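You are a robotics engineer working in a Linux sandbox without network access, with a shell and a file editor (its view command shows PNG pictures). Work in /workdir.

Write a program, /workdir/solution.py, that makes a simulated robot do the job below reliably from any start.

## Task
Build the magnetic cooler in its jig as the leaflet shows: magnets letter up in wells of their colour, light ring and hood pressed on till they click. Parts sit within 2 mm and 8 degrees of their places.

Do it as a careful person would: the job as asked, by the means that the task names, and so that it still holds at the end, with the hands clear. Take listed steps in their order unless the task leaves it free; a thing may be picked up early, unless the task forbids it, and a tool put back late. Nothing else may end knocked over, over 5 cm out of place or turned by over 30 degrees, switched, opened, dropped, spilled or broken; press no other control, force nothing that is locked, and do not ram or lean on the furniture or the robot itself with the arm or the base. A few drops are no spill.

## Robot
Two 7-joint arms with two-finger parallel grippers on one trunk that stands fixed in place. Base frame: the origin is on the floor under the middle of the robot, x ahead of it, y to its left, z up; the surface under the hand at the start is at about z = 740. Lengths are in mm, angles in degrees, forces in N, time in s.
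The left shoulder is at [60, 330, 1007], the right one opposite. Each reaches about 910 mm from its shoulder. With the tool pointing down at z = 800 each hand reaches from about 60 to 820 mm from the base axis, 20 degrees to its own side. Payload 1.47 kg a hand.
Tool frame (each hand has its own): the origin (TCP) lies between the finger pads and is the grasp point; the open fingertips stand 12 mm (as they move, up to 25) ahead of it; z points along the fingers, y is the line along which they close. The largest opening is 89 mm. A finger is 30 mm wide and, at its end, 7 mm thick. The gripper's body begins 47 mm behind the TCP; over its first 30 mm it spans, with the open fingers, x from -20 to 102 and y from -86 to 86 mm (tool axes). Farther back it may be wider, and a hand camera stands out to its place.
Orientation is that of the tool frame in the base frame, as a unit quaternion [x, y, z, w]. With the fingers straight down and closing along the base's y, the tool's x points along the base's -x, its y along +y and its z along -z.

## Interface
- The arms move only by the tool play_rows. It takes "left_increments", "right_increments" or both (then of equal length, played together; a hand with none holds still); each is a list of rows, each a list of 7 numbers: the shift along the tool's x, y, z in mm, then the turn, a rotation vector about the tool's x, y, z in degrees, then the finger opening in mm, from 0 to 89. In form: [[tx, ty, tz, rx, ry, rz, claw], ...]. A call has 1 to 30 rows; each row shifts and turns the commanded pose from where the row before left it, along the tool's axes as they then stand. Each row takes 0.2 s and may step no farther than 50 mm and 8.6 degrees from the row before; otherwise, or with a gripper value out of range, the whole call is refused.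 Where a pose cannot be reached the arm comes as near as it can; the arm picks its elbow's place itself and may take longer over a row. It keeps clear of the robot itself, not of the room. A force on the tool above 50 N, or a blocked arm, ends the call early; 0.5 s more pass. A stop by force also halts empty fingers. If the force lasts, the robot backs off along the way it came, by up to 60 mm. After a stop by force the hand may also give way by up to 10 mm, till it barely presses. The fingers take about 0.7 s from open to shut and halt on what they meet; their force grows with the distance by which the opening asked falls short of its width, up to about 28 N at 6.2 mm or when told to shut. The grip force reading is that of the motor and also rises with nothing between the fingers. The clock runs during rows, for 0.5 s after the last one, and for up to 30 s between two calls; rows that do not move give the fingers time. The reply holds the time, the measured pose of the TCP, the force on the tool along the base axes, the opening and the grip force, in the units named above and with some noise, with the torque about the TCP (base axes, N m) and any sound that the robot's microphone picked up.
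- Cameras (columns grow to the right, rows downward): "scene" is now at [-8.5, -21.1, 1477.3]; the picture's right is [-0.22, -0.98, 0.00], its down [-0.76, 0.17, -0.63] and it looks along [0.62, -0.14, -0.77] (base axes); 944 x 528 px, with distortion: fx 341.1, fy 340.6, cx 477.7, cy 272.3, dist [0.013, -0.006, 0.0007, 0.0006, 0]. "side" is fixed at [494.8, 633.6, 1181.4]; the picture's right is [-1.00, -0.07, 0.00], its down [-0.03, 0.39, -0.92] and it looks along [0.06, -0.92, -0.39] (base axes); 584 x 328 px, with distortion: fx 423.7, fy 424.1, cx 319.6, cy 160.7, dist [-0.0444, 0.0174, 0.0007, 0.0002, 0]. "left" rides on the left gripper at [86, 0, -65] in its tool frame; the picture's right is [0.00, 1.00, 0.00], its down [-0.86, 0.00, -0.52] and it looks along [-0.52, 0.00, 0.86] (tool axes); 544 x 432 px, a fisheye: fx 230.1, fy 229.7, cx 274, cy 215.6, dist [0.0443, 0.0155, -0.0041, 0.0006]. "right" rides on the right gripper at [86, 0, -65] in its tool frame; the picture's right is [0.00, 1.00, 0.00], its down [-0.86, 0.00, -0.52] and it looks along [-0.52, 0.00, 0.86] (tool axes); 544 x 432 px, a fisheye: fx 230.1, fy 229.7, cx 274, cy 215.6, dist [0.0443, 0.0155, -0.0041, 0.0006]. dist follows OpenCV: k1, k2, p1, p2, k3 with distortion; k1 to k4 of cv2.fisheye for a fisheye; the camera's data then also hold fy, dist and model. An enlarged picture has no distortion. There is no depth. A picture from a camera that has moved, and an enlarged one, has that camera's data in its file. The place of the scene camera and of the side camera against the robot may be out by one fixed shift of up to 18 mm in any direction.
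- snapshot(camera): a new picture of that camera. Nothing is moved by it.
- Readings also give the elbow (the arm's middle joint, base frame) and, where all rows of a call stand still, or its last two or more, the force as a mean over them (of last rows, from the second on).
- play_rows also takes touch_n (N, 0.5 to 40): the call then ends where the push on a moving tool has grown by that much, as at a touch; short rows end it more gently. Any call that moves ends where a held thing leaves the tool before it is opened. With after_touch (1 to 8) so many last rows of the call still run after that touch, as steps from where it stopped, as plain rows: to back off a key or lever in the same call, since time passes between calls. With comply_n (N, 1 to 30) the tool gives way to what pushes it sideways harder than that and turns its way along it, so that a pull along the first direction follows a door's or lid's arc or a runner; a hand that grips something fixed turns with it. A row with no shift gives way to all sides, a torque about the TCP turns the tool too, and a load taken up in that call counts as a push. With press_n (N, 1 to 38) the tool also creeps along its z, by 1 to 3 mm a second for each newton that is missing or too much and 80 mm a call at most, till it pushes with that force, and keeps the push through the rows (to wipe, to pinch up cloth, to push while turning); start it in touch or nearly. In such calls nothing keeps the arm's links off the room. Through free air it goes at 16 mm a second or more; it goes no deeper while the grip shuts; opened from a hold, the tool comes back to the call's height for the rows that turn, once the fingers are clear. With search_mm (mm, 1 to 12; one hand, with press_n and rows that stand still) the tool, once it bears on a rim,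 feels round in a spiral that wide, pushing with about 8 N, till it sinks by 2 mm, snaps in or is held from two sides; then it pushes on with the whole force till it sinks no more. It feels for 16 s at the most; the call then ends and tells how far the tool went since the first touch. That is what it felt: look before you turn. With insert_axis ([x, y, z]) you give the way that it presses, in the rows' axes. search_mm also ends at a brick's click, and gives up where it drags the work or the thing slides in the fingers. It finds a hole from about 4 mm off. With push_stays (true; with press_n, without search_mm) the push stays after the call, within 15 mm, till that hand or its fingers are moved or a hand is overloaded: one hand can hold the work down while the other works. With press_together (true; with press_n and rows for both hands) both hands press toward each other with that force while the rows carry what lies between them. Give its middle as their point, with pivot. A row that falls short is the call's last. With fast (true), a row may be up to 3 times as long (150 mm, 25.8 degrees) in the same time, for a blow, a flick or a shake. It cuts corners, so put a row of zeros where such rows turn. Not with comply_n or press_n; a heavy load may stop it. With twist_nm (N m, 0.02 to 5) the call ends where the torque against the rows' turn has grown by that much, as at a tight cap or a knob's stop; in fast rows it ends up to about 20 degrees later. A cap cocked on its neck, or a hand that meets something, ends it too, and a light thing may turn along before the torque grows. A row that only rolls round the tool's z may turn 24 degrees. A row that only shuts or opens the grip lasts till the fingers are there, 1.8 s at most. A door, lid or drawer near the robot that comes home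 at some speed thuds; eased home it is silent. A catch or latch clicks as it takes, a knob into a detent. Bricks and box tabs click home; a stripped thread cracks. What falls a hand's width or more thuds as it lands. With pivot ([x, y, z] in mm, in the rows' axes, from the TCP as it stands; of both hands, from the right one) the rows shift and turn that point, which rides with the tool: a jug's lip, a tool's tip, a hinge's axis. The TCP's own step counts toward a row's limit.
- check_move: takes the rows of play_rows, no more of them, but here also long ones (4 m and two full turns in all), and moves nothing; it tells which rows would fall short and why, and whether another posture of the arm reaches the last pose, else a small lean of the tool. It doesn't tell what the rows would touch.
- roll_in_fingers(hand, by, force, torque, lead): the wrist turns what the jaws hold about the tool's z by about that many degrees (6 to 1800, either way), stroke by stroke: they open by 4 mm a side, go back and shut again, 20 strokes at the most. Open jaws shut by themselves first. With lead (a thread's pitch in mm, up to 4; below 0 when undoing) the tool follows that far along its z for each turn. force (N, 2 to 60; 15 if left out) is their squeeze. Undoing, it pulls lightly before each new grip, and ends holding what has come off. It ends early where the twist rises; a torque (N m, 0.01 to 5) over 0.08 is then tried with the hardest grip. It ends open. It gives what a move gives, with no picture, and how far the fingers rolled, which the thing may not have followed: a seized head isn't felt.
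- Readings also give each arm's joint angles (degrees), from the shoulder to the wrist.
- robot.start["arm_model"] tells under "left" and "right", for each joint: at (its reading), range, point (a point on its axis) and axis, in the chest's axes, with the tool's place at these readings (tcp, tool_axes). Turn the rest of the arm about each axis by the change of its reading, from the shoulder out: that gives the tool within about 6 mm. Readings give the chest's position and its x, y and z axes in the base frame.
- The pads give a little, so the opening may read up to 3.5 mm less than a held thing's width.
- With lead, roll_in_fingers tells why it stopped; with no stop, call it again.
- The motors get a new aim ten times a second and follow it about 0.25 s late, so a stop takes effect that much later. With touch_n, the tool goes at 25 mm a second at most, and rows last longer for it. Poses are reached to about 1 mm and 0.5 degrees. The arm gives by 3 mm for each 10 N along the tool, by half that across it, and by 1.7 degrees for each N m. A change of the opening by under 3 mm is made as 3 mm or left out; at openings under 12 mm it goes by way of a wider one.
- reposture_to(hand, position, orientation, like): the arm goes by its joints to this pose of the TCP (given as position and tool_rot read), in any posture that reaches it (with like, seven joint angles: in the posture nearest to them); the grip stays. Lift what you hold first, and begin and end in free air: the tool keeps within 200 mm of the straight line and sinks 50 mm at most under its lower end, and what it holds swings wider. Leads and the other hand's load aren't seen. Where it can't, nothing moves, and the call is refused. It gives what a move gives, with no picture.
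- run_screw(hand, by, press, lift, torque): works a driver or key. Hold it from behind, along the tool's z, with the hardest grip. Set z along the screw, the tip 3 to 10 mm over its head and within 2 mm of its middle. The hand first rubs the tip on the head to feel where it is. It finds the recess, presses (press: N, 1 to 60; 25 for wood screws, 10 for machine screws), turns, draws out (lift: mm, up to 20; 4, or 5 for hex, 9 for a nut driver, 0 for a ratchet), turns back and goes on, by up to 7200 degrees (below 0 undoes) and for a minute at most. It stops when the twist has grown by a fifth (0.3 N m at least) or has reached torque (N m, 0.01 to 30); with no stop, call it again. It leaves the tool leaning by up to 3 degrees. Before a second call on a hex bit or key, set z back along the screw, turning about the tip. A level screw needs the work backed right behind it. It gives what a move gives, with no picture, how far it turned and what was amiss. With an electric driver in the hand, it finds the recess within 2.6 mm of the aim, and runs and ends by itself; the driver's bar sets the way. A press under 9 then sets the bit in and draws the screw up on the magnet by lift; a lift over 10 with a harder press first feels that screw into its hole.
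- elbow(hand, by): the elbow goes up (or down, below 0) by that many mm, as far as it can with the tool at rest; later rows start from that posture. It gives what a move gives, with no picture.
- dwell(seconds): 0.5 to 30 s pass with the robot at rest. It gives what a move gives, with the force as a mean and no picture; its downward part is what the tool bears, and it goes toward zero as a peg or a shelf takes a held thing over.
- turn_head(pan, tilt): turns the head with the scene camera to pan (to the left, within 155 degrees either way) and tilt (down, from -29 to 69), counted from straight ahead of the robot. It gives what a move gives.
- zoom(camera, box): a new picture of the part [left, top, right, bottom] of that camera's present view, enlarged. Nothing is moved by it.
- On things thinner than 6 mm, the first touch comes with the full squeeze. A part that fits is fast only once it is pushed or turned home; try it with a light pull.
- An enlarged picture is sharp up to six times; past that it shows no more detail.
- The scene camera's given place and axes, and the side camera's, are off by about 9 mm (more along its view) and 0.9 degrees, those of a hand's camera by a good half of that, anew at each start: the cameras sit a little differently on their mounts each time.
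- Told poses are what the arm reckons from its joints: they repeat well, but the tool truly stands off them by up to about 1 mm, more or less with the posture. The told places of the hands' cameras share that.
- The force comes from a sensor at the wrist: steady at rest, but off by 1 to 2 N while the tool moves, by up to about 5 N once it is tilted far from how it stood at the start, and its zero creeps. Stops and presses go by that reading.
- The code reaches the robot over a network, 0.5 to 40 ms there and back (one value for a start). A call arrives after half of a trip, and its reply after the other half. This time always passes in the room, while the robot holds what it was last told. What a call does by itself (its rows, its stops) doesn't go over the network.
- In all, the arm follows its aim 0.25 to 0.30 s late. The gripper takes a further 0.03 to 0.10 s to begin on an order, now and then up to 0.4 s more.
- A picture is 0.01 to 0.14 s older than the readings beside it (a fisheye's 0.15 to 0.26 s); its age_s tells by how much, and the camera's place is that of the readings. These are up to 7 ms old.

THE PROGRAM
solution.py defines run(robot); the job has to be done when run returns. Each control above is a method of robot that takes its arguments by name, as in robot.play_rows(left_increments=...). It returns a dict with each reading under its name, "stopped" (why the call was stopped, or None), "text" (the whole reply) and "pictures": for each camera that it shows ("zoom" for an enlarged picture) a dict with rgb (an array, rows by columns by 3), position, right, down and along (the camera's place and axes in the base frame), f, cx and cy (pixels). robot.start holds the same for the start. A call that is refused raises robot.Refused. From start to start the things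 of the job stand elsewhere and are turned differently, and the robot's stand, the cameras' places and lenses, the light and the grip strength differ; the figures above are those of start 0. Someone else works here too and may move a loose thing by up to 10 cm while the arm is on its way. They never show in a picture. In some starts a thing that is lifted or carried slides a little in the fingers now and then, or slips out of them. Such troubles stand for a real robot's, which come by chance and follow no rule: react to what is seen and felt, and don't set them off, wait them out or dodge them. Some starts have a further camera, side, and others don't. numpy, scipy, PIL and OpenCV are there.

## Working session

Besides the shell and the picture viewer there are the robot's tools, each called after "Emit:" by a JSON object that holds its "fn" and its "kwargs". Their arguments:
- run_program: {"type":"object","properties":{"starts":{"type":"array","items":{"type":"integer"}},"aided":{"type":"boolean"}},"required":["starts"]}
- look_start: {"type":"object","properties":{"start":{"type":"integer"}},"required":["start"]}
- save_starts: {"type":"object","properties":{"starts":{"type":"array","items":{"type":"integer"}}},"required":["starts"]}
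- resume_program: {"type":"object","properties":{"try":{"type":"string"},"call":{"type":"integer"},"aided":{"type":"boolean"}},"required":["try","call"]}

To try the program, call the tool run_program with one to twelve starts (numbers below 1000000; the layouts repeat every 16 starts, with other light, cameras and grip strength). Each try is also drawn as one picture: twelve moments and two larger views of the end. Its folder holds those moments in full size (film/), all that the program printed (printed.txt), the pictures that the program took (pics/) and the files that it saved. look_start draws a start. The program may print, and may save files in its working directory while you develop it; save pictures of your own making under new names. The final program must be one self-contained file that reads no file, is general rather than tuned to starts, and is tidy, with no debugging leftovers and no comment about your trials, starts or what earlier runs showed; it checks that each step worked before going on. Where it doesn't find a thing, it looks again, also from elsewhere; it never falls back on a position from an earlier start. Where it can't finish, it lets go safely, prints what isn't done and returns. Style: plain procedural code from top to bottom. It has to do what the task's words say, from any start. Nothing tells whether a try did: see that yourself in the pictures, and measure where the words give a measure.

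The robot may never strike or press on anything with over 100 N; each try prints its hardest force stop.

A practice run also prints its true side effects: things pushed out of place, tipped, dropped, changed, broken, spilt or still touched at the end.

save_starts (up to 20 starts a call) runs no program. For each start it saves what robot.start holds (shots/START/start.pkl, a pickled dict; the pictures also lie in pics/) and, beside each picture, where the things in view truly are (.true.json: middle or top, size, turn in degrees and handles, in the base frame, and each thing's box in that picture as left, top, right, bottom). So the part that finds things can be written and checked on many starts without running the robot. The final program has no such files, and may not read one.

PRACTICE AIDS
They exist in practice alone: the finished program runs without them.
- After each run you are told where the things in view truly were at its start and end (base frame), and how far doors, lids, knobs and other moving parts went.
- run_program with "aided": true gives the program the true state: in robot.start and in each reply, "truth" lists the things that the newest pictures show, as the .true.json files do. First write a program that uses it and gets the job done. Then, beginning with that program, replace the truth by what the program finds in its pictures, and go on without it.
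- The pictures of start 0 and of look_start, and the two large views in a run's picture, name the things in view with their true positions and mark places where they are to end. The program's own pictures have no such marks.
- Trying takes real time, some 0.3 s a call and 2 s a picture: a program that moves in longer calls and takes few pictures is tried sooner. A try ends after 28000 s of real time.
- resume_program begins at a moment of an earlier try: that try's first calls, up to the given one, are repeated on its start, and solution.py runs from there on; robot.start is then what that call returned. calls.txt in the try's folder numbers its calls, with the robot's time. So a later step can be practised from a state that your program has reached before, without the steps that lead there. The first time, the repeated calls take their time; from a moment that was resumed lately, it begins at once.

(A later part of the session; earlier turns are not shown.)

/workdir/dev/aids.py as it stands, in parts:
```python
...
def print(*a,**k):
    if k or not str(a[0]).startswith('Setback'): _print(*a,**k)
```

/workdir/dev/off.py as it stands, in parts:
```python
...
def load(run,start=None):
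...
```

Emit:
{"fn": "run_program", "kwargs": {"starts": [5008,5009,5010,5011,5012,5013,5014,5015,5016,5017,5018,5019]}}

```text
start 5008: the program ran to its end; ended at 1154 s after 685 calls; force stops 0; side effects: none; picture: runs/048_start5008/film.png
truly, at the start (base frame, mm): disc magnet middle [718.0, 15.0, 757.0], turned 57.0 degrees; disc magnet middle [571.0, -189.0, 757.0], turned -19.0 degrees; disc magnet middle [663.0, -263.0, 757.0], turned -176.0 degrees; disc magnet middle [568.0, 135.0, 746.0], turned 0.0 degrees; disc magnet middle [682.0, 45.0, 757.0], turned 138.0 degrees; disc magnet middle [526.0, -149.0, 757.0], turned -109.0 degrees; copper block middle [647.0, 138.0, 752.0], turned 143.0 degrees; cooling tile middle [655.0, -50.0, 762.0], turned -90.0 degrees; heat sink middle [680.0, -476.0, 762.0], turned -9.0 degrees; ring fan middle [722.0, -168.0, 756.0], turned 161.0 degrees; light ring middle [466.0, -120.0, 758.0], turned -14.0 degrees; grille hood middle [412.0, -288.0, 763.0], turned 150.0 degrees; green-sealed box middle [698.0, 285.0, 807.0], turned -90.0 degrees; cooler pallet middle [585.0, -180.0, 752.0], turned -90.0 degrees; red-sealed box middle [756.0, 283.0, 807.0], turned -90.0 degrees; cooler shell middle [625.0, -180.0, 764.0], turned -90.0 degrees
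truly, at the end (base frame, mm): disc magnet middle [643.0, -170.0, 769.0], turned -25.0 degrees; disc magnet middle [610.0, -189.0, 769.0], turned -4.0 degrees; disc magnet middle [626.0, -199.0, 769.0], turned -176.0 degrees; disc magnet middle [642.0, -189.0, 769.0], turned 65.0 degrees; disc magnet middle [610.0, -170.0, 769.0], turned 62.0 degrees; disc magnet middle [626.0, -161.0, 769.0], turned 117.0 degrees; copper block middle [626.0, -180.0, 770.0], turned 90.0 degrees; cooling tile middle [626.0, -180.0, 776.0], turned -90.0 degrees; heat sink middle [627.0, -180.0, 786.0], turned 0.0 degrees; ring fan middle [627.0, -180.0, 793.0], turned 160.0 degrees; light ring middle [626.0, -180.0, 770.0], turned -29.0 degrees; grille hood middle [626.0, -180.0, 786.0], turned 90.0 degrees; green-sealed box middle [698.0, 285.0, 807.0], turned -90.0 degrees; export carton back bottom flap middle [696.0, 535.0, 751.0], turned to 0.0 degrees (shut 90.0, open 0.0); export carton right bottom flap middle [700.0, 505.0, 744.0], turned to -0.0 degrees (shut 90.0, open 0.0); red-sealed box middle [756.0, 283.0, 807.0], turned -90.0 degrees
truly, parts that move: export carton back bottom flap turns from 90 (shut) to 0 (open) degrees: 0 at the start, 0 to 0 on the way, 0 at the end; export carton right bottom flap turns from 90 (shut) to 0 (open) degrees: -0 at the start, -0 to -0 on the way, -0 at the end
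Setback: the red magnet wasn't where it was last seen.
The cooler is built.

start 5009: the program ran to its end; ended at 1024 s after 641 calls; force stops 0; side effects: none; picture: runs/048_start5009/film.png
truly, at the start (base frame, mm): disc magnet middle [522.0, -202.0, 757.0], turned -94.0 degrees; disc magnet middle [547.0, -65.0, 757.0], turned 125.0 degrees; disc magnet middle [636.0, -177.0, 757.0], turned 68.0 degrees; disc magnet middle [470.0, -100.0, 757.0], turned -57.0 degrees; disc magnet middle [426.0, 29.0, 757.0], turned -80.0 degrees; disc magnet middle [616.0, 56.0, 757.0], turned -129.0 degrees; copper block middle [381.0, 121.0, 759.0], turned 132.0 degrees; cooling tile middle [555.0, 0.0, 762.0], turned -90.0 degrees; heat sink middle [448.0, -292.0, 762.0], turned -35.0 degrees; ring fan middle [404.0, -371.0, 756.0], turned -126.0 degrees; light ring middle [365.0, -222.0, 758.0], turned -103.0 degrees; grille hood middle [606.0, -363.0, 766.0], turned -102.0 degrees; cooler shell middle [525.0, -130.0, 764.0], turned -90.0 degrees; cooler pallet middle [485.0, -130.0, 752.0], turned -90.0 degrees; green-sealed box middle [598.0, 335.0, 807.0], turned -90.0 degrees
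truly, at the end (base frame, mm): disc magnet middle [510.0, -119.0, 769.0], turned -76.0 degrees; disc magnet middle [526.0, -110.0, 769.0], turned 109.0 degrees; disc magnet middle [526.0, -148.0, 769.0], turned 66.0 degrees; disc magnet middle [509.0, -139.0, 769.0], turned -28.0 degrees; disc magnet middle [543.0, -120.0, 769.0], turned -125.0 degrees; disc magnet middle [543.0, -139.0, 769.0], turned 96.0 degrees; copper block middle [526.0, -129.0, 770.0], turned 90.0 degrees; cooling tile middle [526.0, -129.0, 776.0], turned 0.0 degrees; heat sink middle [526.0, -129.0, 786.0], turned -90.0 degrees; ring fan middle [526.0, -129.0, 793.0], turned -97.0 degrees; light ring middle [526.0, -129.0, 770.0], turned -103.0 degrees; grille hood middle [526.0, -129.0, 786.0], turned -90.0 degrees; green-sealed box middle [598.0, 335.0, 807.0], turned -90.0 degrees; red-sealed box middle [656.0, 333.0, 807.0], turned -90.0 degrees; export carton right bottom flap middle [600.0, 555.0, 744.0], turned to -0.0 degrees (shut 90.0, open 0.0); export carton back bottom flap middle [596.0, 585.0, 751.0], turned to 0.0 degrees (shut 90.0, open 0.0)
truly, parts that move: export carton right bottom flap turns from 90 (shut) to 0 (open) degrees: -0 at the start, -0 to -0 on the way, -0 at the end; export carton back bottom flap turns from 90 (shut) to 0 (open) degrees: 0 at the start, 0 to 0 on the way, 0 at the end
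Setback: the cooling tile isn't in the fingers.
The cooler is built.

start 5010: the program ran to its end; ended at 983 s after 636 calls; force stops 0; side effects: none; picture: runs/048_start5010/film.png
truly, at the start (base frame, mm): disc magnet middle [546.0, 44.0, 757.0], turned 60.0 degrees; disc magnet middle [585.0, 215.0, 757.0], turned 63.0 degrees; disc magnet middle [385.0, -103.0, 757.0], turned 51.0 degrees; disc magnet middle [470.0, 169.0, 758.0], turned 92.0 degrees; disc magnet middle [367.0, -51.0, 757.0], turned -178.0 degrees; disc magnet middle [475.0, 267.0, 757.0], turned -163.0 degrees; copper block middle [551.0, 137.0, 758.0], turned -106.0 degrees; cooling tile middle [555.0, 100.0, 762.0], turned -90.0 degrees; heat sink middle [447.0, -300.0, 762.0], turned 178.0 degrees; ring fan middle [486.0, -169.0, 756.0], turned 48.0 degrees; light ring middle [357.0, -199.0, 758.0], turned -127.0 degrees; grille hood middle [548.0, -316.0, 766.0], turned 70.0 degrees; cooler shell middle [525.0, -30.0, 764.0], turned -90.0 degrees; cooler pallet middle [485.0, -30.0, 752.0], turned -90.0 degrees; green-sealed box middle [598.0, 435.0, 807.0], turned -90.0 degrees; red-sealed box middle [656.0, 433.0, 807.0], turned -90.0 degrees
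truly, at the end (base frame, mm): disc magnet middle [542.0, -20.0, 769.0], turned 59.0 degrees; disc magnet middle [509.0, -39.0, 769.0], turned -166.0 degrees; disc magnet middle [509.0, -20.0, 769.0], turned 79.0 degrees; disc magnet middle [525.0, -10.0, 769.0], turned 140.0 degrees; disc magnet middle [527.0, -48.0, 769.0], turned -146.0 degrees; disc magnet middle [542.0, -39.0, 769.0], turned 164.0 degrees; copper block middle [526.0, -29.0, 770.0], turned -89.0 degrees; cooling tile middle [525.0, -29.0, 776.0], turned -88.0 degrees; heat sink middle [525.0, -30.0, 786.0], turned -178.0 degrees; ring fan middle [525.0, -30.0, 793.0], turned 50.0 degrees; light ring middle [526.0, -29.0, 770.0], turned -110.0 degrees; grille hood middle [526.0, -29.0, 786.0], turned 93.0 degrees; green-sealed box middle [598.0, 435.0, 807.0], turned -90.0 degrees; red-sealed box middle [656.0, 433.0, 807.0], turned -90.0 degrees; blue-sealed box middle [714.0, 435.0, 807.0], turned -90.0 degrees; ribbed foam stand middle [685.0, 435.0, 757.0], turned -90.0 degrees
Setback: the blue magnet is no longer there.
Setback: the blue magnet wasn't where it was last seen.
The cooler is built.

start 5011: the program ran to its end; ended at 976 s after 579 calls; force stops 0; side effects: none; picture: runs/048_start5011/film.png
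truly, at the start (base frame, mm): disc magnet middle [488.0, -145.0, 757.0], turned 117.0 degrees; disc magnet middle [584.0, 136.0, 757.0], turned 36.0 degrees; disc magnet middle [702.0, 15.0, 745.0], turned -67.0 degrees; disc magnet middle [541.0, -186.0, 757.0], turned 133.0 degrees; disc magnet middle [592.0, -60.0, 757.0], turned 49.0 degrees; disc magnet middle [639.0, 104.0, 757.0], turned 50.0 degrees; copper block middle [526.0, 23.0, 759.0], turned 84.0 degrees; cooling tile middle [605.0, 0.0, 762.0], turned -90.0 degrees; heat sink middle [665.0, -159.0, 762.0], turned 13.0 degrees; ring fan middle [663.0, -61.0, 756.0], turned -23.0 degrees; light ring middle [472.0, -214.0, 758.0], turned -5.0 degrees; grille hood middle [367.0, -258.0, 764.0], turned 75.0 degrees; cooler shell middle [575.0, -130.0, 764.0], turned -90.0 degrees; cooler pallet middle [535.0, -130.0, 752.0], turned -90.0 degrees; green-sealed box middle [648.0, 335.0, 807.0], turned -90.0 degrees; red-sealed box middle [706.0, 333.0, 807.0], turned -90.0 degrees
truly, at the end (base frame, mm): disc magnet middle [593.0, -120.0, 769.0], turned 116.0 degrees; disc magnet middle [593.0, -138.0, 769.0], turned -177.0 degrees; disc magnet middle [576.0, -148.0, 769.0], turned 5.0 degrees; disc magnet middle [559.0, -138.0, 769.0], turned 73.0 degrees; disc magnet middle [559.0, -119.0, 769.0], turned 50.0 degrees; disc magnet middle [576.0, -110.0, 769.0], turned 65.0 degrees; copper block middle [576.0, -129.0, 770.0], turned 0.0 degrees; cooling tile middle [576.0, -129.0, 776.0], turned -90.0 degrees; heat sink middle [575.0, -129.0, 786.0], turned 0.0 degrees; ring fan middle [575.0, -129.0, 793.0], turned -23.0 degrees; light ring middle [576.0, -129.0, 770.0], turned -6.0 degrees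; grille hood middle [576.0, -129.0, 786.0], turned 30.0 degrees; green-sealed box middle [648.0, 335.0, 807.0], turned -90.0 degrees; export carton right bottom flap middle [650.0, 555.0, 744.0], turned to -0.0 degrees (shut 90.0, open 0.0); red-sealed box middle [706.0, 333.0, 807.0], turned -90.0 degrees; export carton back bottom flap middle [646.0, 585.0, 751.0], turned to 0.0 degrees (shut 90.0, open 0.0)
truly, parts that move: export carton right bottom flap turns from 90 (shut) to 0 (open) degrees: -0 at the start, -0 to -0 on the way, -0 at the end; export carton back bottom flap turns from 90 (shut) to 0 (open) degrees: 0 at the start, 0 to 0 on the way, 0 at the end
The cooler is built.

start 5012: the program ran to its end; ended at 1323 s after 793 calls; force stops 0; side effects: none; picture: runs/048_start5012/film.png
truly, at the start (base frame, mm): disc magnet middle [541.0, 9.0, 757.0], turned 56.0 degrees; disc magnet middle [495.0, 248.0, 757.0], turned 95.0 degrees; disc magnet middle [763.0, -49.0, 757.0], turned 88.0 degrees; disc magnet middle [735.0, 195.0, 757.0], turned 157.0 degrees; disc magnet middle [674.0, 229.0, 757.0], turned 47.0 degrees; disc magnet middle [748.0, 241.0, 757.0], turned 44.0 degrees; copper block middle [667.0, 268.0, 758.0], turned -9.0 degrees; cooling tile middle [705.0, 100.0, 762.0], turned -90.0 degrees; heat sink middle [562.0, -133.0, 762.0], turned -44.0 degrees; ring fan middle [583.0, -207.0, 756.0], turned 78.0 degrees; light ring middle [518.0, 73.0, 758.0], turned 60.0 degrees; grille hood middle [725.0, -324.0, 766.0], turned -21.0 degrees; cooler pallet middle [635.0, -30.0, 752.0], turned -90.0 degrees; cooler shell middle [675.0, -30.0, 764.0], turned -90.0 degrees
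truly, at the end (base frame, mm): disc magnet middle [676.0, -48.0, 769.0], turned 41.0 degrees; disc magnet middle [692.0, -39.0, 769.0], turned 21.0 degrees; disc magnet middle [660.0, -20.0, 769.0], turned -4.0 degrees; disc magnet middle [676.0, -10.0, 769.0], turned 163.0 degrees; disc magnet middle [692.0, -20.0, 769.0], turned 15.0 degrees; disc magnet middle [660.0, -39.0, 769.0], turned 44.0 degrees; copper block middle [676.0, -29.0, 770.0], turned -180.0 degrees; cooling tile middle [676.0, -29.0, 776.0], turned -90.0 degrees; heat sink middle [676.0, -29.0, 786.0], turned -90.0 degrees; ring fan middle [677.0, -30.0, 793.0], turned 92.0 degrees; light ring middle [676.0, -29.0, 770.0], turned 30.0 degrees; grille hood middle [676.0, -29.0, 786.0], turned -30.0 degrees; green-sealed box middle [748.0, 435.0, 807.0], turned -90.0 degrees; red-sealed box middle [806.0, 433.0, 807.0], turned -90.0 degrees; export carton right bottom flap middle [750.0, 655.0, 744.0], turned to -0.0 degrees (shut 90.0, open 0.0)
truly, parts that move: export carton right bottom flap turns from 90 (shut) to 0 (open) degrees: -0 at the start, -0 to -0 on the way, -0 at the end
Setback: the red magnet wasn't where it was last seen.
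Setback: the left arm didn't get to its goal (stopped in row 6 (left hand): the held thing left the tool; the commanded pose is now the measured one).
Setback: the copper block wasn't where it was last seen.
The cooler is built.

start 5013: the program ran to its end; ended at 1034 s after 661 calls; force stops 0; side effects: none; picture: runs/048_start5013/film.png
truly, at the start (base frame, mm): disc magnet middle [468.0, 223.0, 745.0], turned -74.0 degrees; disc magnet middle [480.0, 190.0, 757.0], turned 45.0 degrees; disc magnet middle [532.0, -81.0, 757.0], turned -18.0 degrees; disc magnet middle [662.0, 256.0, 757.0], turned -172.0 degrees; disc magnet middle [563.0, -32.0, 757.0], turned 84.0 degrees; disc magnet middle [662.0, 308.0, 757.0], turned -139.0 degrees; copper block middle [514.0, 93.0, 758.0], turned -75.0 degrees; cooling tile middle [705.0, 150.0, 762.0], turned -90.0 degrees; heat sink middle [739.0, -233.0, 762.0], turned 115.0 degrees; ring fan middle [726.0, -149.0, 756.0], turned -132.0 degrees; light ring middle [614.0, -288.0, 758.0], turned -127.0 degrees; grille hood middle [780.0, 79.0, 766.0], turned -102.0 degrees; cooler pallet middle [635.0, 20.0, 752.0], turned -90.0 degrees; cooler shell middle [675.0, 20.0, 764.0], turned -90.0 degrees
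truly, at the end (base frame, mm): disc magnet middle [676.0, 2.0, 769.0], turned -100.0 degrees; disc magnet middle [676.0, 40.0, 769.0], turned -104.0 degrees; disc magnet middle [659.0, 31.0, 769.0], turned 14.0 degrees; disc magnet middle [659.0, 12.0, 769.0], turned -156.0 degrees; disc magnet middle [692.0, 31.0, 769.0], turned 98.0 degrees; disc magnet middle [692.0, 12.0, 769.0], turned -125.0 degrees; copper block middle [676.0, 21.0, 770.0], turned -90.0 degrees; cooling tile middle [676.0, 21.0, 776.0], turned -90.0 degrees; heat sink middle [676.0, 21.0, 786.0], turned 91.0 degrees; ring fan middle [676.0, 21.0, 793.0], turned -116.0 degrees; light ring middle [676.0, 21.0, 770.0], turned -112.0 degrees; grille hood middle [676.0, 21.0, 786.0], turned -90.0 degrees; green-sealed box middle [748.0, 485.0, 807.0], turned -90.0 degrees; red-sealed box middle [806.0, 483.0, 807.0], turned -90.0 degrees
Setback: the cooling tile isn't in the fingers.
Setback: the grille hood wasn't where it was last seen.
The cooler is built.

start 5014: the program ran to its end; ended at 1039 s after 668 calls; force stops 0; side effects: none; picture: runs/048_start5014/film.png
truly, at the start (base frame, mm): disc magnet middle [392.0, -5.0, 757.0], turned 124.0 degrees; disc magnet middle [364.0, 213.0, 757.0], turned 142.0 degrees; disc magnet middle [549.0, 174.0, 757.0], turned 71.0 degrees; disc magnet middle [420.0, 36.0, 757.0], turned -11.0 degrees; disc magnet middle [654.0, -58.0, 745.0], turned 22.0 degrees; disc magnet middle [331.0, 104.0, 757.0], turned -71.0 degrees; copper block middle [518.0, 57.0, 758.0], turned -141.0 degrees; cooling tile middle [555.0, 100.0, 762.0], turned -90.0 degrees; heat sink middle [464.0, -289.0, 762.0], turned -31.0 degrees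; ring fan middle [379.0, -296.0, 756.0], turned 91.0 degrees; light ring middle [356.0, -111.0, 758.0], turned 121.0 degrees; grille hood middle [596.0, -272.0, 766.0], turned 99.0 degrees; cooler shell middle [525.0, -30.0, 764.0], turned -90.0 degrees; cooler pallet middle [485.0, -30.0, 752.0], turned -90.0 degrees; green-sealed box middle [598.0, 435.0, 807.0], turned -90.0 degrees; red-sealed box middle [656.0, 433.0, 807.0], turned -90.0 degrees
truly, at the end (base frame, mm): disc magnet middle [542.0, -20.0, 769.0], turned 94.0 degrees; disc magnet middle [542.0, -39.0, 769.0], turned 26.0 degrees; disc magnet middle [526.0, -48.0, 769.0], turned 56.0 degrees; disc magnet middle [526.0, -10.0, 769.0], turned 49.0 degrees; disc magnet middle [510.0, -20.0, 769.0], turned -23.0 degrees; disc magnet middle [509.0, -39.0, 769.0], turned 80.0 degrees; copper block middle [526.0, -29.0, 770.0], turned -180.0 degrees; cooling tile middle [526.0, -29.0, 776.0], turned -90.0 degrees; heat sink middle [526.0, -29.0, 786.0], turned -90.0 degrees; ring fan middle [525.0, -29.0, 793.0], turned 122.0 degrees; light ring middle [526.0, -29.0, 770.0], turned 136.0 degrees; grille hood middle [526.0, -29.0, 786.0], turned 151.0 degrees; green-sealed box middle [598.0, 435.0, 807.0], turned -90.0 degrees; red-sealed box middle [656.0, 433.0, 807.0], turned -90.0 degrees; blue-sealed box middle [714.0, 435.0, 807.0], turned -90.0 degrees; ribbed foam stand middle [685.0, 435.0, 757.0], turned -90.0 degrees
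Setback: the grille hood has slid in the fingers.
The cooler is built.

start 5015: the program ran to its end; ended at 1247 s after 797 calls; force stops 0; side effects: none; picture: runs/048_start5015/film.png
truly, at the start (base frame, mm): disc magnet middle [544.0, 236.0, 757.0], turned 37.0 degrees; disc magnet middle [342.0, 217.0, 757.0], turned 18.0 degrees; disc magnet middle [527.0, 122.0, 757.0], turned 81.0 degrees; disc magnet middle [638.0, -140.0, 757.0], turned -84.0 degrees; disc magnet middle [483.0, -117.0, 757.0], turned 6.0 degrees; copper block middle [425.0, 203.0, 758.0], turned -13.0 degrees; cooling tile middle [555.0, 150.0, 762.0], turned -90.0 degrees; heat sink middle [472.0, -187.0, 762.0], turned -133.0 degrees; ring fan middle [415.0, 44.0, 756.0], turned 1.0 degrees; light ring middle [371.0, -142.0, 758.0], turned 124.0 degrees; grille hood middle [389.0, -263.0, 766.0], turned 103.0 degrees; green-sealed box middle [598.0, 485.0, 807.0], turned -90.0 degrees; red-sealed box middle [656.0, 483.0, 807.0], turned -90.0 degrees; cooler shell middle [525.0, 20.0, 764.0], turned -90.0 degrees; cooler pallet middle [485.0, 20.0, 752.0], turned -90.0 degrees; blue-sealed box middle [714.0, 485.0, 807.0], turned -90.0 degrees
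truly, at the end (base frame, mm): disc magnet middle [510.0, 30.0, 769.0], turned 22.0 degrees; disc magnet middle [542.0, 11.0, 769.0], turned 47.0 degrees; disc magnet middle [526.0, 1.0, 769.0], turned 66.0 degrees; disc magnet middle [542.0, 30.0, 769.0], turned -75.0 degrees; disc magnet middle [526.0, 39.0, 769.0], turned 65.0 degrees; copper block middle [526.0, 20.0, 770.0], turned 0.0 degrees; cooling tile middle [526.0, 20.0, 776.0], turned -90.0 degrees; heat sink middle [526.0, 21.0, 786.0], turned -180.0 degrees; ring fan middle [526.0, 21.0, 793.0], turned -14.0 degrees; light ring middle [526.0, 20.0, 770.0], turned 154.0 degrees; grille hood middle [526.0, 20.0, 786.0], turned 150.0 degrees; green-sealed box middle [598.0, 485.0, 807.0], turned -90.0 degrees; red-sealed box middle [656.0, 483.0, 807.0], turned -90.0 degrees; blue-sealed box middle [714.0, 485.0, 807.0], turned -90.0 degrees; ribbed foam stand middle [685.0, 485.0, 757.0], turned -90.0 degrees; orange-sealed box middle [772.0, 483.0, 807.0], turned -90.0 degrees
Setback: the left arm didn't get to its goal (stopped in row 8 (left hand): the held thing left the tool; the commanded pose is now the measured one).
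Setback: the blue magnet wasn't where it was last seen.
Setback: the right arm didn't get to its goal (stopped in row 6 (right hand): the held thing left the tool; the commanded pose is now the measured one).
Setback: the grille hood wasn't where it was last seen.
The cooler is built.

start 5016: the program ran to its end; ended at 1001 s after 651 calls; force stops 0; side effects: none; picture: runs/048_start5016/film.png
truly, at the start (base frame, mm): disc magnet middle [403.0, 74.0, 757.0], turned -79.0 degrees; disc magnet middle [588.0, 85.0, 757.0], turned -147.0 degrees; disc magnet middle [649.0, -96.0, 757.0], turned -54.0 degrees; disc magnet middle [663.0, 24.0, 757.0], turned 128.0 degrees; disc magnet middle [652.0, -259.0, 757.0], turned -130.0 degrees; disc magnet middle [587.0, -187.0, 757.0], turned -51.0 degrees; copper block middle [486.0, -174.0, 758.0], turned -45.0 degrees; cooling tile middle [605.0, 0.0, 762.0], turned -90.0 degrees; heat sink middle [364.0, -119.0, 758.0], turned 18.0 degrees; ring fan middle [676.0, -417.0, 756.0], turned -43.0 degrees; light ring middle [470.0, 61.0, 759.0], turned 93.0 degrees; grille hood middle [566.0, -354.0, 766.0], turned -29.0 degrees; cooler shell middle [575.0, -130.0, 764.0], turned -90.0 degrees; cooler pallet middle [535.0, -130.0, 752.0], turned -90.0 degrees; green-sealed box middle [648.0, 335.0, 807.0], turned -90.0 degrees; red-sealed box middle [706.0, 333.0, 807.0], turned -90.0 degrees
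truly, at the end (base frame, mm): disc magnet middle [559.0, -120.0, 769.0], turned -117.0 degrees; disc magnet middle [592.0, -138.0, 769.0], turned 79.0 degrees; disc magnet middle [592.0, -119.0, 769.0], turned -53.0 degrees; disc magnet middle [576.0, -110.0, 769.0], turned -11.0 degrees; disc magnet middle [576.0, -148.0, 769.0], turned -130.0 degrees; copper block middle [576.0, -129.0, 770.0], turned -89.0 degrees; cooling tile middle [576.0, -129.0, 776.0], turned -89.0 degrees; heat sink middle [576.0, -129.0, 786.0], turned -89.0 degrees; ring fan middle [576.0, -129.0, 793.0], turned -14.0 degrees; light ring middle [576.0, -129.0, 770.0], turned 64.0 degrees; grille hood middle [576.0, -129.0, 786.0], turned -29.0 degrees; green-sealed box middle [648.0, 335.0, 807.0], turned -90.0 degrees; export carton right bottom flap middle [650.0, 555.0, 744.0], turned to -0.0 degrees (shut 90.0, open 0.0); red-sealed box middle [706.0, 333.0, 807.0], turned -90.0 degrees; export carton back bottom flap middle [646.0, 585.0, 751.0], turned to 0.0 degrees (shut 90.0, open 0.0); blue-sealed box middle [764.0, 335.0, 807.0], turned -90.0 degrees
truly, parts that move: export carton right bottom flap turns from 90 (shut) to 0 (open) degrees: -0 at the start, -0 to -0 on the way, -0 at the end; export carton back bottom flap turns from 90 (shut) to 0 (open) degrees: 0 at the start, 0 to 0 on the way, 0 at the end
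The cooler is built.

start 5017: the program ran to its end; ended at 1083 s after 689 calls; force stops 0; side effects: none; picture: runs/048_start5017/film.png
truly, at the start (base frame, mm): disc magnet middle [568.0, 317.0, 757.0], turned 142.0 degrees; disc magnet middle [467.0, 7.0, 745.0], turned 10.0 degrees; disc magnet middle [682.0, 301.0, 757.0], turned -16.0 degrees; disc magnet middle [467.0, 143.0, 746.0], turned -90.0 degrees; disc magnet middle [777.0, 44.0, 757.0], turned 111.0 degrees; disc magnet middle [536.0, -145.0, 757.0], turned -27.0 degrees; copper block middle [603.0, 158.0, 759.0], turned 128.0 degrees; cooling tile middle [705.0, 150.0, 762.0], turned -90.0 degrees; heat sink middle [537.0, -303.0, 757.0], turned 37.0 degrees; ring fan middle [586.0, -23.0, 756.0], turned 119.0 degrees; light ring middle [558.0, 93.0, 758.0], turned -99.0 degrees; grille hood middle [710.0, -169.0, 766.0], turned 66.0 degrees; cooler pallet middle [635.0, 20.0, 752.0], turned -90.0 degrees
truly, at the end (base frame, mm): disc magnet middle [659.0, 28.0, 769.0], turned 113.0 degrees; disc magnet middle [659.0, 9.0, 769.0], turned 40.0 degrees; disc magnet middle [675.0, 0.0, 769.0], turned -46.0 degrees; disc magnet middle [692.0, 9.0, 769.0], turned 143.0 degrees; disc magnet middle [692.0, 28.0, 769.0], turned 85.0 degrees; disc magnet middle [675.0, 38.0, 769.0], turned -147.0 degrees; copper block middle [675.0, 19.0, 770.0], turned 90.0 degrees; cooling tile middle [675.0, 19.0, 776.0], turned -90.0 degrees; heat sink middle [676.0, 19.0, 786.0], turned 0.0 degrees; ring fan middle [676.0, 19.0, 793.0], turned 135.0 degrees; light ring middle [675.0, 19.0, 770.0], turned -99.0 degrees; grille hood middle [675.0, 19.0, 786.0], turned 91.0 degrees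; green-sealed box middle [748.0, 485.0, 807.0], turned -90.0 degrees; red-sealed box middle [806.0, 483.0, 807.0], turned -90.0 degrees
The cooler is built.

start 5018: the program ran to its end; ended at 1208 s after 798 calls; force stops 0; side effects: none; picture: runs/048_start5018/film.png
truly, at the start (base frame, mm): disc magnet middle [361.0, 90.0, 757.0], turned 27.0 degrees; disc magnet middle [356.0, -26.0, 757.0], turned -59.0 degrees; disc magnet middle [490.0, 74.0, 757.0], turned -147.0 degrees; disc magnet middle [376.0, 43.0, 757.0], turned 47.0 degrees; disc magnet middle [641.0, -43.0, 757.0], turned -81.0 degrees; disc magnet middle [317.0, -124.0, 746.0], turned -90.0 degrees; copper block middle [565.0, -242.0, 758.0], turned -167.0 degrees; cooling tile middle [555.0, -50.0, 762.0], turned -90.0 degrees; heat sink middle [469.0, -358.0, 762.0], turned 76.0 degrees; ring fan middle [586.0, -366.0, 756.0], turned -168.0 degrees; light ring middle [407.0, -108.0, 758.0], turned -174.0 degrees; grille hood middle [342.0, -205.0, 766.0], turned -102.0 degrees; cooler shell middle [525.0, -180.0, 764.0], turned -90.0 degrees; cooler pallet middle [485.0, -180.0, 752.0], turned -90.0 degrees; green-sealed box middle [598.0, 285.0, 807.0], turned -90.0 degrees
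truly, at the end (base frame, mm): disc magnet middle [526.0, -199.0, 769.0], turned -47.0 degrees; disc magnet middle [542.0, -189.0, 769.0], turned 5.0 degrees; disc magnet middle [542.0, -169.0, 769.0], turned 168.0 degrees; disc magnet middle [526.0, -161.0, 769.0], turned 123.0 degrees; disc magnet middle [510.0, -170.0, 769.0], turned -96.0 degrees; disc magnet middle [509.0, -189.0, 769.0], turned 74.0 degrees; copper block middle [526.0, -179.0, 770.0], turned -180.0 degrees; cooling tile middle [526.0, -179.0, 776.0], turned -90.0 degrees; heat sink middle [526.0, -179.0, 786.0], turned 90.0 degrees; ring fan middle [526.0, -179.0, 793.0], turned -152.0 degrees; light ring middle [526.0, -179.0, 770.0], turned -159.0 degrees; grille hood middle [526.0, -179.0, 786.0], turned -89.0 degrees; green-sealed box middle [598.0, 285.0, 807.0], turned -90.0 degrees; export carton back bottom flap middle [596.0, 535.0, 751.0], turned to 0.0 degrees (shut 90.0, open 0.0); export carton right bottom flap middle [600.0, 505.0, 744.0], turned to -0.0 degrees (shut 90.0, open 0.0); red-sealed box middle [656.0, 283.0, 807.0], turned -90.0 degrees
truly, parts that move: export carton back bottom flap turns from 90 (shut) to 0 (open) degrees: 0 at the start, 0 to 0 on the way, 0 at the end; export carton right bottom flap turns from 90 (shut) to 0 (open) degrees: -0 at the start, -0 to -0 on the way, -0 at the end
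Setback: the blue magnet wasn't where it was last seen.
The cooler is built.

start 5019: the program ran to its end; ended at 1039 s after 701 calls; force stops 0; side effects: none; picture: runs/048_start5019/film.png
truly, at the start (base frame, mm): disc magnet middle [522.0, 210.0, 757.0], turned -104.0 degrees; disc magnet middle [710.0, 175.0, 757.0], turned 159.0 degrees; disc magnet middle [561.0, 251.0, 757.0], turned -105.0 degrees; disc magnet middle [567.0, -91.0, 757.0], turned -7.0 degrees; disc magnet middle [604.0, -78.0, 757.0], turned 2.0 degrees; disc magnet middle [462.0, 276.0, 757.0], turned -36.0 degrees; copper block middle [419.0, 123.0, 749.0], turned 90.0 degrees; cooling tile middle [655.0, 150.0, 762.0], turned -90.0 degrees; heat sink middle [726.0, -90.0, 762.0], turned 134.0 degrees; ring fan middle [441.0, 54.0, 756.0], turned 23.0 degrees; light ring middle [731.0, -177.0, 758.0], turned -4.0 degrees; grille hood middle [589.0, -173.0, 766.0], turned 38.0 degrees; cooler pallet middle [585.0, 20.0, 752.0], turned -90.0 degrees; cooler shell middle [625.0, 20.0, 764.0], turned -90.0 degrees
truly, at the end (base frame, mm): disc magnet middle [609.0, 30.0, 769.0], turned -103.0 degrees; disc magnet middle [609.0, 11.0, 769.0], turned -81.0 degrees; disc magnet middle [626.0, 2.0, 769.0], turned -121.0 degrees; disc magnet middle [626.0, 39.0, 769.0], turned 53.0 degrees; disc magnet middle [642.0, 30.0, 769.0], turned 18.0 degrees; disc magnet middle [642.0, 11.0, 769.0], turned -126.0 degrees; copper block middle [626.0, 20.0, 770.0], turned -180.0 degrees; cooling tile middle [626.0, 21.0, 776.0], turned -90.0 degrees; heat sink middle [626.0, 21.0, 786.0], turned 90.0 degrees; ring fan middle [626.0, 21.0, 793.0], turned 8.0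 degrees; light ring middle [626.0, 20.0, 770.0], turned 12.0 degrees; grille hood middle [626.0, 20.0, 786.0], turned 30.0 degrees; green-sealed box middle [698.0, 485.0, 807.0], turned -90.0 degrees; red-sealed box middle [756.0, 483.0, 807.0], turned -90.0 degrees; blue-sealed box middle [814.0, 485.0, 807.0], turned -90.0 degrees; ribbed foam stand middle [785.0, 485.0, 757.0], turned -90.0 degrees
The cooler is built.
```

```bash
cd /workdir && md5sum solution.py && ls runs/048_start5015 && ls runs/048_start5015/pics | wc -l && ls runs/048_start5015/pics | head -8 && sed -n 1,12p runs/048_start5015/calls.txt | cut -c1-200 && cat dev/k.py && cat runs/048_start5015/pics/$(ls runs/048_start5015/pics | grep json | tail -1)
```

```text
39ab88eb33e824b81c21dd0ff7255d56  solution.py
calls.txt
film
film.png
pics
printed.txt
solution.py
370
000_left.json
000_left.png
000_right.json
000_right.png
000_scene.json
000_scene.png
000_side.json
000_side.png
1 5.5 s reposture_to
2 8.3 s reposture_to
3 9.5 s turn_head
4 9.8 s zoom
5 12.6 s play_rows
6 12.9 s zoom
7 13.2 s zoom
8 13.6 s zoom
9 13.9 s zoom
10 14.3 s zoom
11 14.6 s zoom
12 14.9 s zoom
"""k.py RUN START FROM TO [RUN START FROM TO ...]: sheet of peeks"""
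import sys,glob,cv2,numpy as np
A=list(map(int,sys.argv[1:]));ims=[]
for run,start,a,b in zip(*[iter(A)]*4):
    ims+=[cv2.resize(cv2.imread(f),(250,250),interpolation=cv2.INTER_AREA) for f in sorted(glob.glob(f'/workdir/runs/{run:03d}_start{start}/k*.jpg')) if a<=int(f.split('/')[-1][1:5])<=b]
ims=ims[:30]
while len(ims)%6: ims.append(ims[0]*0)
cv2.imwrite('/tmp/a.png',np.vstack([np.hstack(ims[i:i+6]) for i in range(0,len(ims),6)]))
{"position": [476.7, -51.2, 912.4], "right": [-0.8223, 0.5691, 0.0012], "down": [0.4872, 0.7028, 0.5184], "along": [0.2942, 0.4269, -0.8551], "f": 1112.9, "cx": 287.6, "cy": 212.8, "age_s": 0.199}
```

```bash
cd /workdir && cat > dev/chk48.py <<'E'
import glob,json,cv2,numpy as np
S={5008:((626,-180),(466,-120)),5009:((526,-129),(365,-222)),5010:((526,-29),(357,-199)),5011:((576,-129),(472,-214)),
5012:((676,-29),(518,73)),5013:((676,21),(614,-288)),5014:((526,-29),(356,-111)),5015:((526,20),(371,-142)),
5016:((576,-129),(470,61)),5017:((675,19),(558,93)),5018:((526,-179),(407,-108)),5019:((626,20),(731,-177))}
def miss(d,p):
    v=np.array(p,float)-d['position']; a=np.array(d['along']); return np.linalg.norm(v-a*(v@a)),np.linalg.norm(v)
ims=[]
for s,(c,r) in S.items():
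    fs=sorted(glob.glob(f'runs/048_start{s}/pics/*zoom*.json'),key=lambda f:int(f.split('/')[-1].split('_')[0]))
    D=[json.load(open(f)) for f in fs]
    ring=[i for i,d in enumerate(D) if miss(d,(*r,758))[0]<12 and miss(d,(*r,758))[1]<220]
    first=ring[-1]
    top=[i for i,d in enumerate(D[:first]) if miss(d,(*c,772))[0]<12 and miss(d,(*c,772))[1]<220][-2:]
    i=min(top,key=lambda i:D[i]['along'][2])
    im=cv2.imread(fs[i].replace('.json','.png'))
    if im is None: im=cv2.imread(fs[i].replace('.json','.jpg'))
    im=cv2.resize(im,(400,400),interpolation=cv2.INTER_AREA)
    cv2.putText(im,f'{s} {fs[i].split("/")[-1][:4]}',(5,22),0,0.7,(0,255,255),2); ims.append(im)
cv2.imwrite('/tmp/a.png',np.vstack([np.hstack(ims[i:i+4]) for i in (0,4,8)]))
E
python3 dev/chk48.py; grep -ilE 'snap|click' runs/048_start*/calls.txt | wc -l; for d in runs/048_start*; do cmp -s $d/solution.py solution.py && echo -n "same "; done
```

```text
0
same same same same same same same same same same same same Traceback (most recent call last):
  File "/workdir/dev/chk48.py", line 12, in <module>
    first=ring[-1]
          ~~~~^^^^
IndexError: list index out of range
```

View /tmp/a.png

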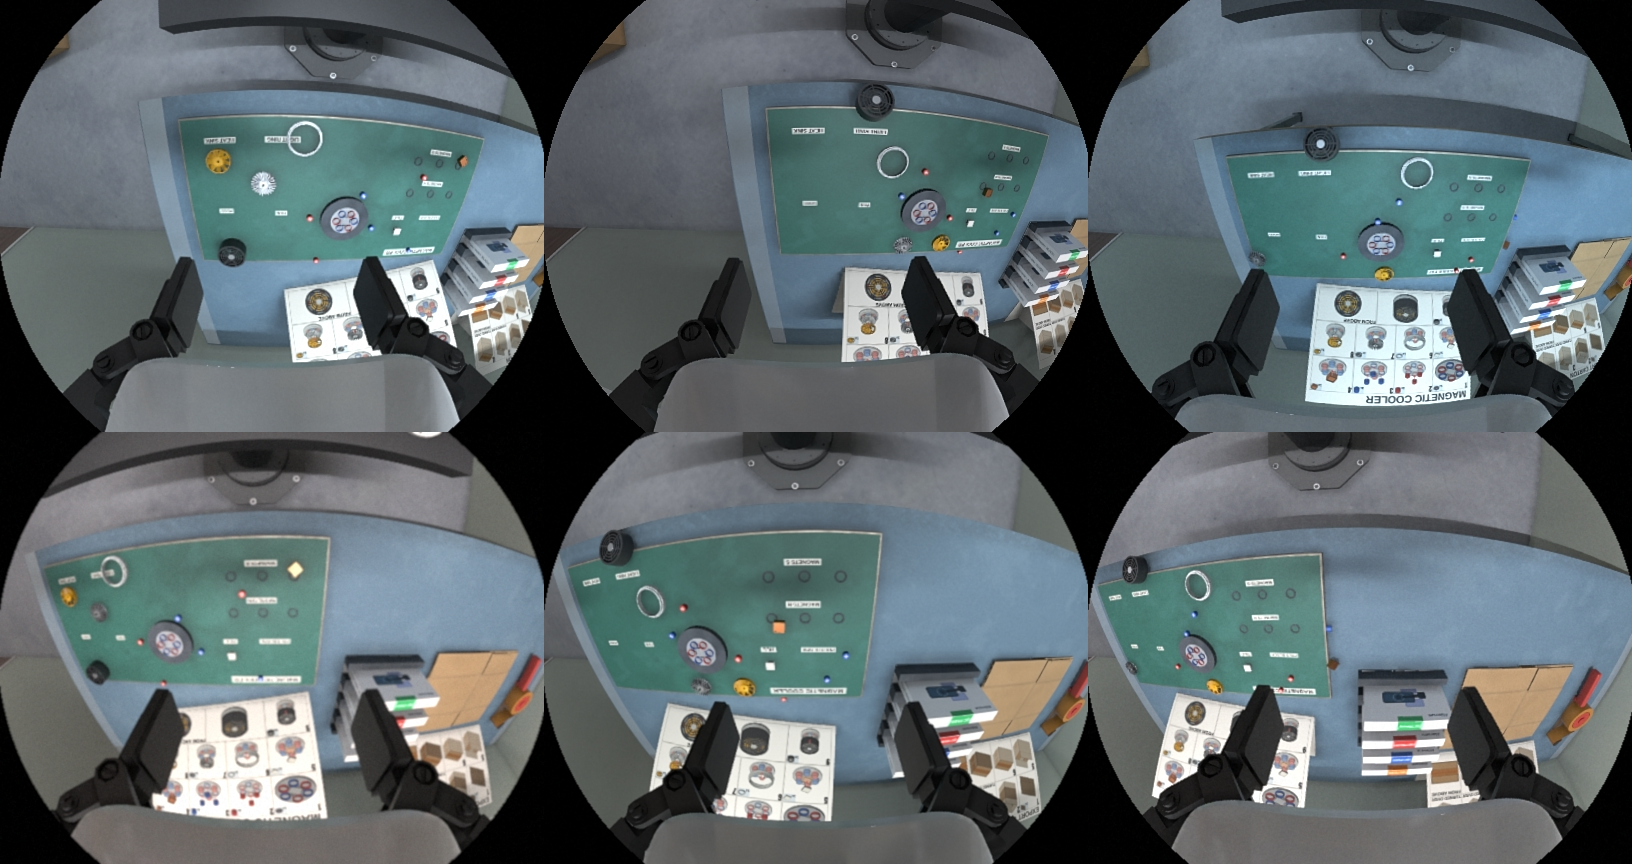

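View /workdir/runs/048_start5015/film.png

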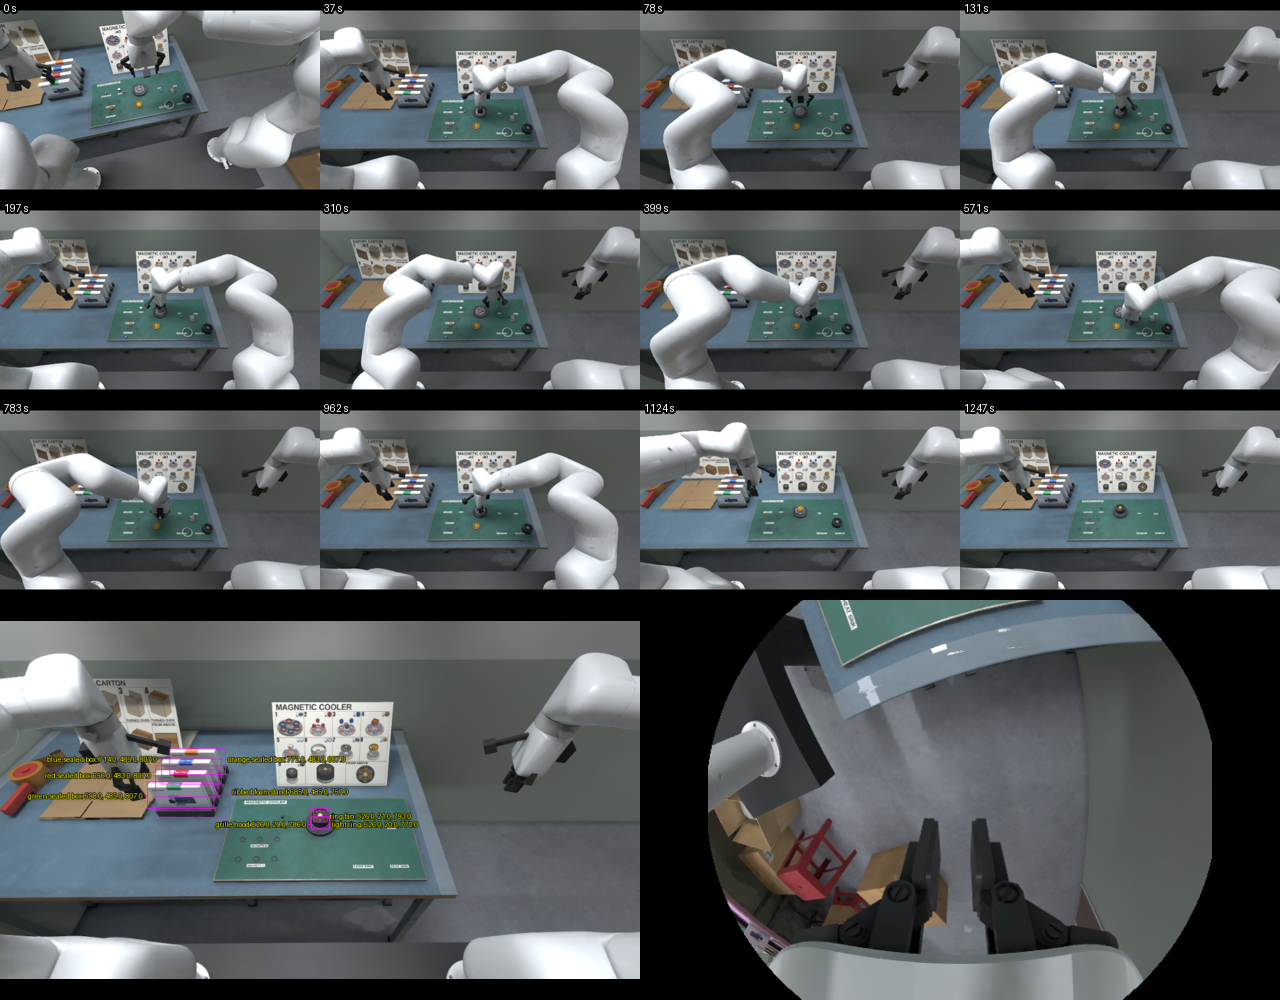

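```bash
cd /workdir && ls runs/048_start5015/pics | grep -v json | tr '\n' ' '; echo; grep -c zoom runs/048_start5015/calls.txt; ls runs/048_start5008/pics | grep -v json | wc -l;  grep -c zoom runs/048_start5008/calls.txt
```

```text
000_left.png 000_right.png 000_scene.png 000_side.png 005_zoom.png 008_zoom.png 009_zoom.png 010_zoom.png 011_zoom.png 012_zoom.png 013_zoom.png 014_zoom.png 015_zoom.png 016_zoom.png 020_zoom.png 021_zoom.png 022_zoom.png 023_zoom.png 024_zoom.png 025_zoom.png 026_zoom.png 028_zoom.png 029_zoom.png 032_zoom.png 034_zoom.png 037_zoom.png 039_zoom.png 042_zoom.png 044_zoom.png 056_zoom.png 059_zoom.png 061_zoom.png 064_zoom.png 066_zoom.png 069_zoom.png 079_zoom.png 081_zoom.png 083_zoom.png 094_zoom.png 099_zoom.png 116_zoom.png 118_zoom.png 122_zoom.png 124_zoom.png 126_zoom.png 134_zoom.png 137_zoom.png 161_zoom.png 163_zoom.png 167_zoom.png 169_zoom.png 171_zoom.png 181_zoom.png 184_zoom.png 209_zoom.png 211_zoom.png 214_zoom.png 216_zoom.png 218_zoom.png 227_zoom.png 231_zoom.png 249_zoom.png 251_zoom.png 254_zoom.png 256_zoom.png 258_zoom.png 271_zoom.png 274_zoom.png 299_zoom.png 301_zoom.png 304_zoom.png 306_zoom.png 308_zoom.png 316_zoom.png 318_zoom.png 321_zoom.png 322_zoom.png 323_zoom.png 324_zoom.png 325_zoom.png 326_zoom.png 327_zoom.png 328_zoom.png 329_zoom.png 332_zoom.png 333_zoom.png 334_zoom.png 335_zoom.png 336_zoom.png 337_zoom.png 338_zoom.png 339_zoom.png 340_zoom.png 346_zoom.png 348_zoom.png 350_zoom.png 354_zoom.png 368_zoom.png 370_zoom.png 372_zoom.png 379_zoom.png 382_zoom.png 404_zoom.png 406_zoom.png 409_zoom.png 411_zoom.png 413_zoom.png 419_zoom.png 422_zoom.png 452_zoom.png 455_zoom.png 486_zoom.png 488_zoom.png 508_zoom.png 510_zoom.png 512_zoom.png 514_zoom.png 516_zoom.png 526_zoom.png 529_zoom.png 540_zoom.png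 542_zoom.png 544_zoom.png 546_zoom.png 548_zoom.png 556_zoom.png 560_zoom.png 581_zoom.png 583_zoom.png 604_zoom.png 606_zoom.png 609_zoom.png 611_zoom.png 613_zoom.png 619_zoom.png 623_zoom.png 635_zoom.png 638_zoom.png 649_zoom.png 652_zoom.png 669_zoom.png 672_zoom.png 687_zoom.png 690_zoom.png 706_zoom.png 708_zoom.png 710_zoom.png 712_zoom.png 714_zoom.png 719_zoom.png 722_zoom.png 739_zoom.png 741_zoom.png 743_zoom.png 745_zoom.png 748_zoom.png 758_zoom.png 760_zoom.png 762_zoom.png 763_zoom.png 764_zoom.png 765_zoom.png 766_zoom.png 767_zoom.png 768_zoom.png 769_zoom.png 770_zoom.png 774_zoom.png 775_zoom.png 776_zoom.png 777_zoom.png 778_zoom.png 779_zoom.png 780_zoom.png 781_zoom.png 782_zoom.png 786_zoom.png 788_zoom.png 790_zoom.png 797_zoom.png 800_zoom.png 826_zoom.png 828_zoom.png 848_zoom.png 850_zoom.png 
181
156
152
```

```bash
cd /workdir && rm -f /tmp/a.png && python3 - <<'E'
s=open('dev/chk48.py').read()
s=s.replace("miss(d,(*r,758))[0]<12 and miss(d,(*r,758))[1]<220]","miss(d,(*r,758))[0]<25 and miss(d,(*r,758))[1]<220]\n    print(s,len(D),ring)\n    if not ring: continue")
s=s.replace("cv2.imwrite(","while len(ims)<12: ims.append(ims[0]*0)\ncv2.imwrite(")
open('dev/chk48.py','w').write(s)
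E
python3 dev/chk48.py
```

```text
5008 152 [121, 122]
5009 133 [94, 95]
5010 144 [111, 112]
5011 121 [88, 89]
5012 177 [127, 142, 143]
5013 149 [91, 92]
5014 134 [88, 89]
5015 181 [119, 120]
5016 127 [45, 90, 91]
5017 136 [97, 98]
5018 161 [115, 116]
5019 133 [94, 95, 102]
```

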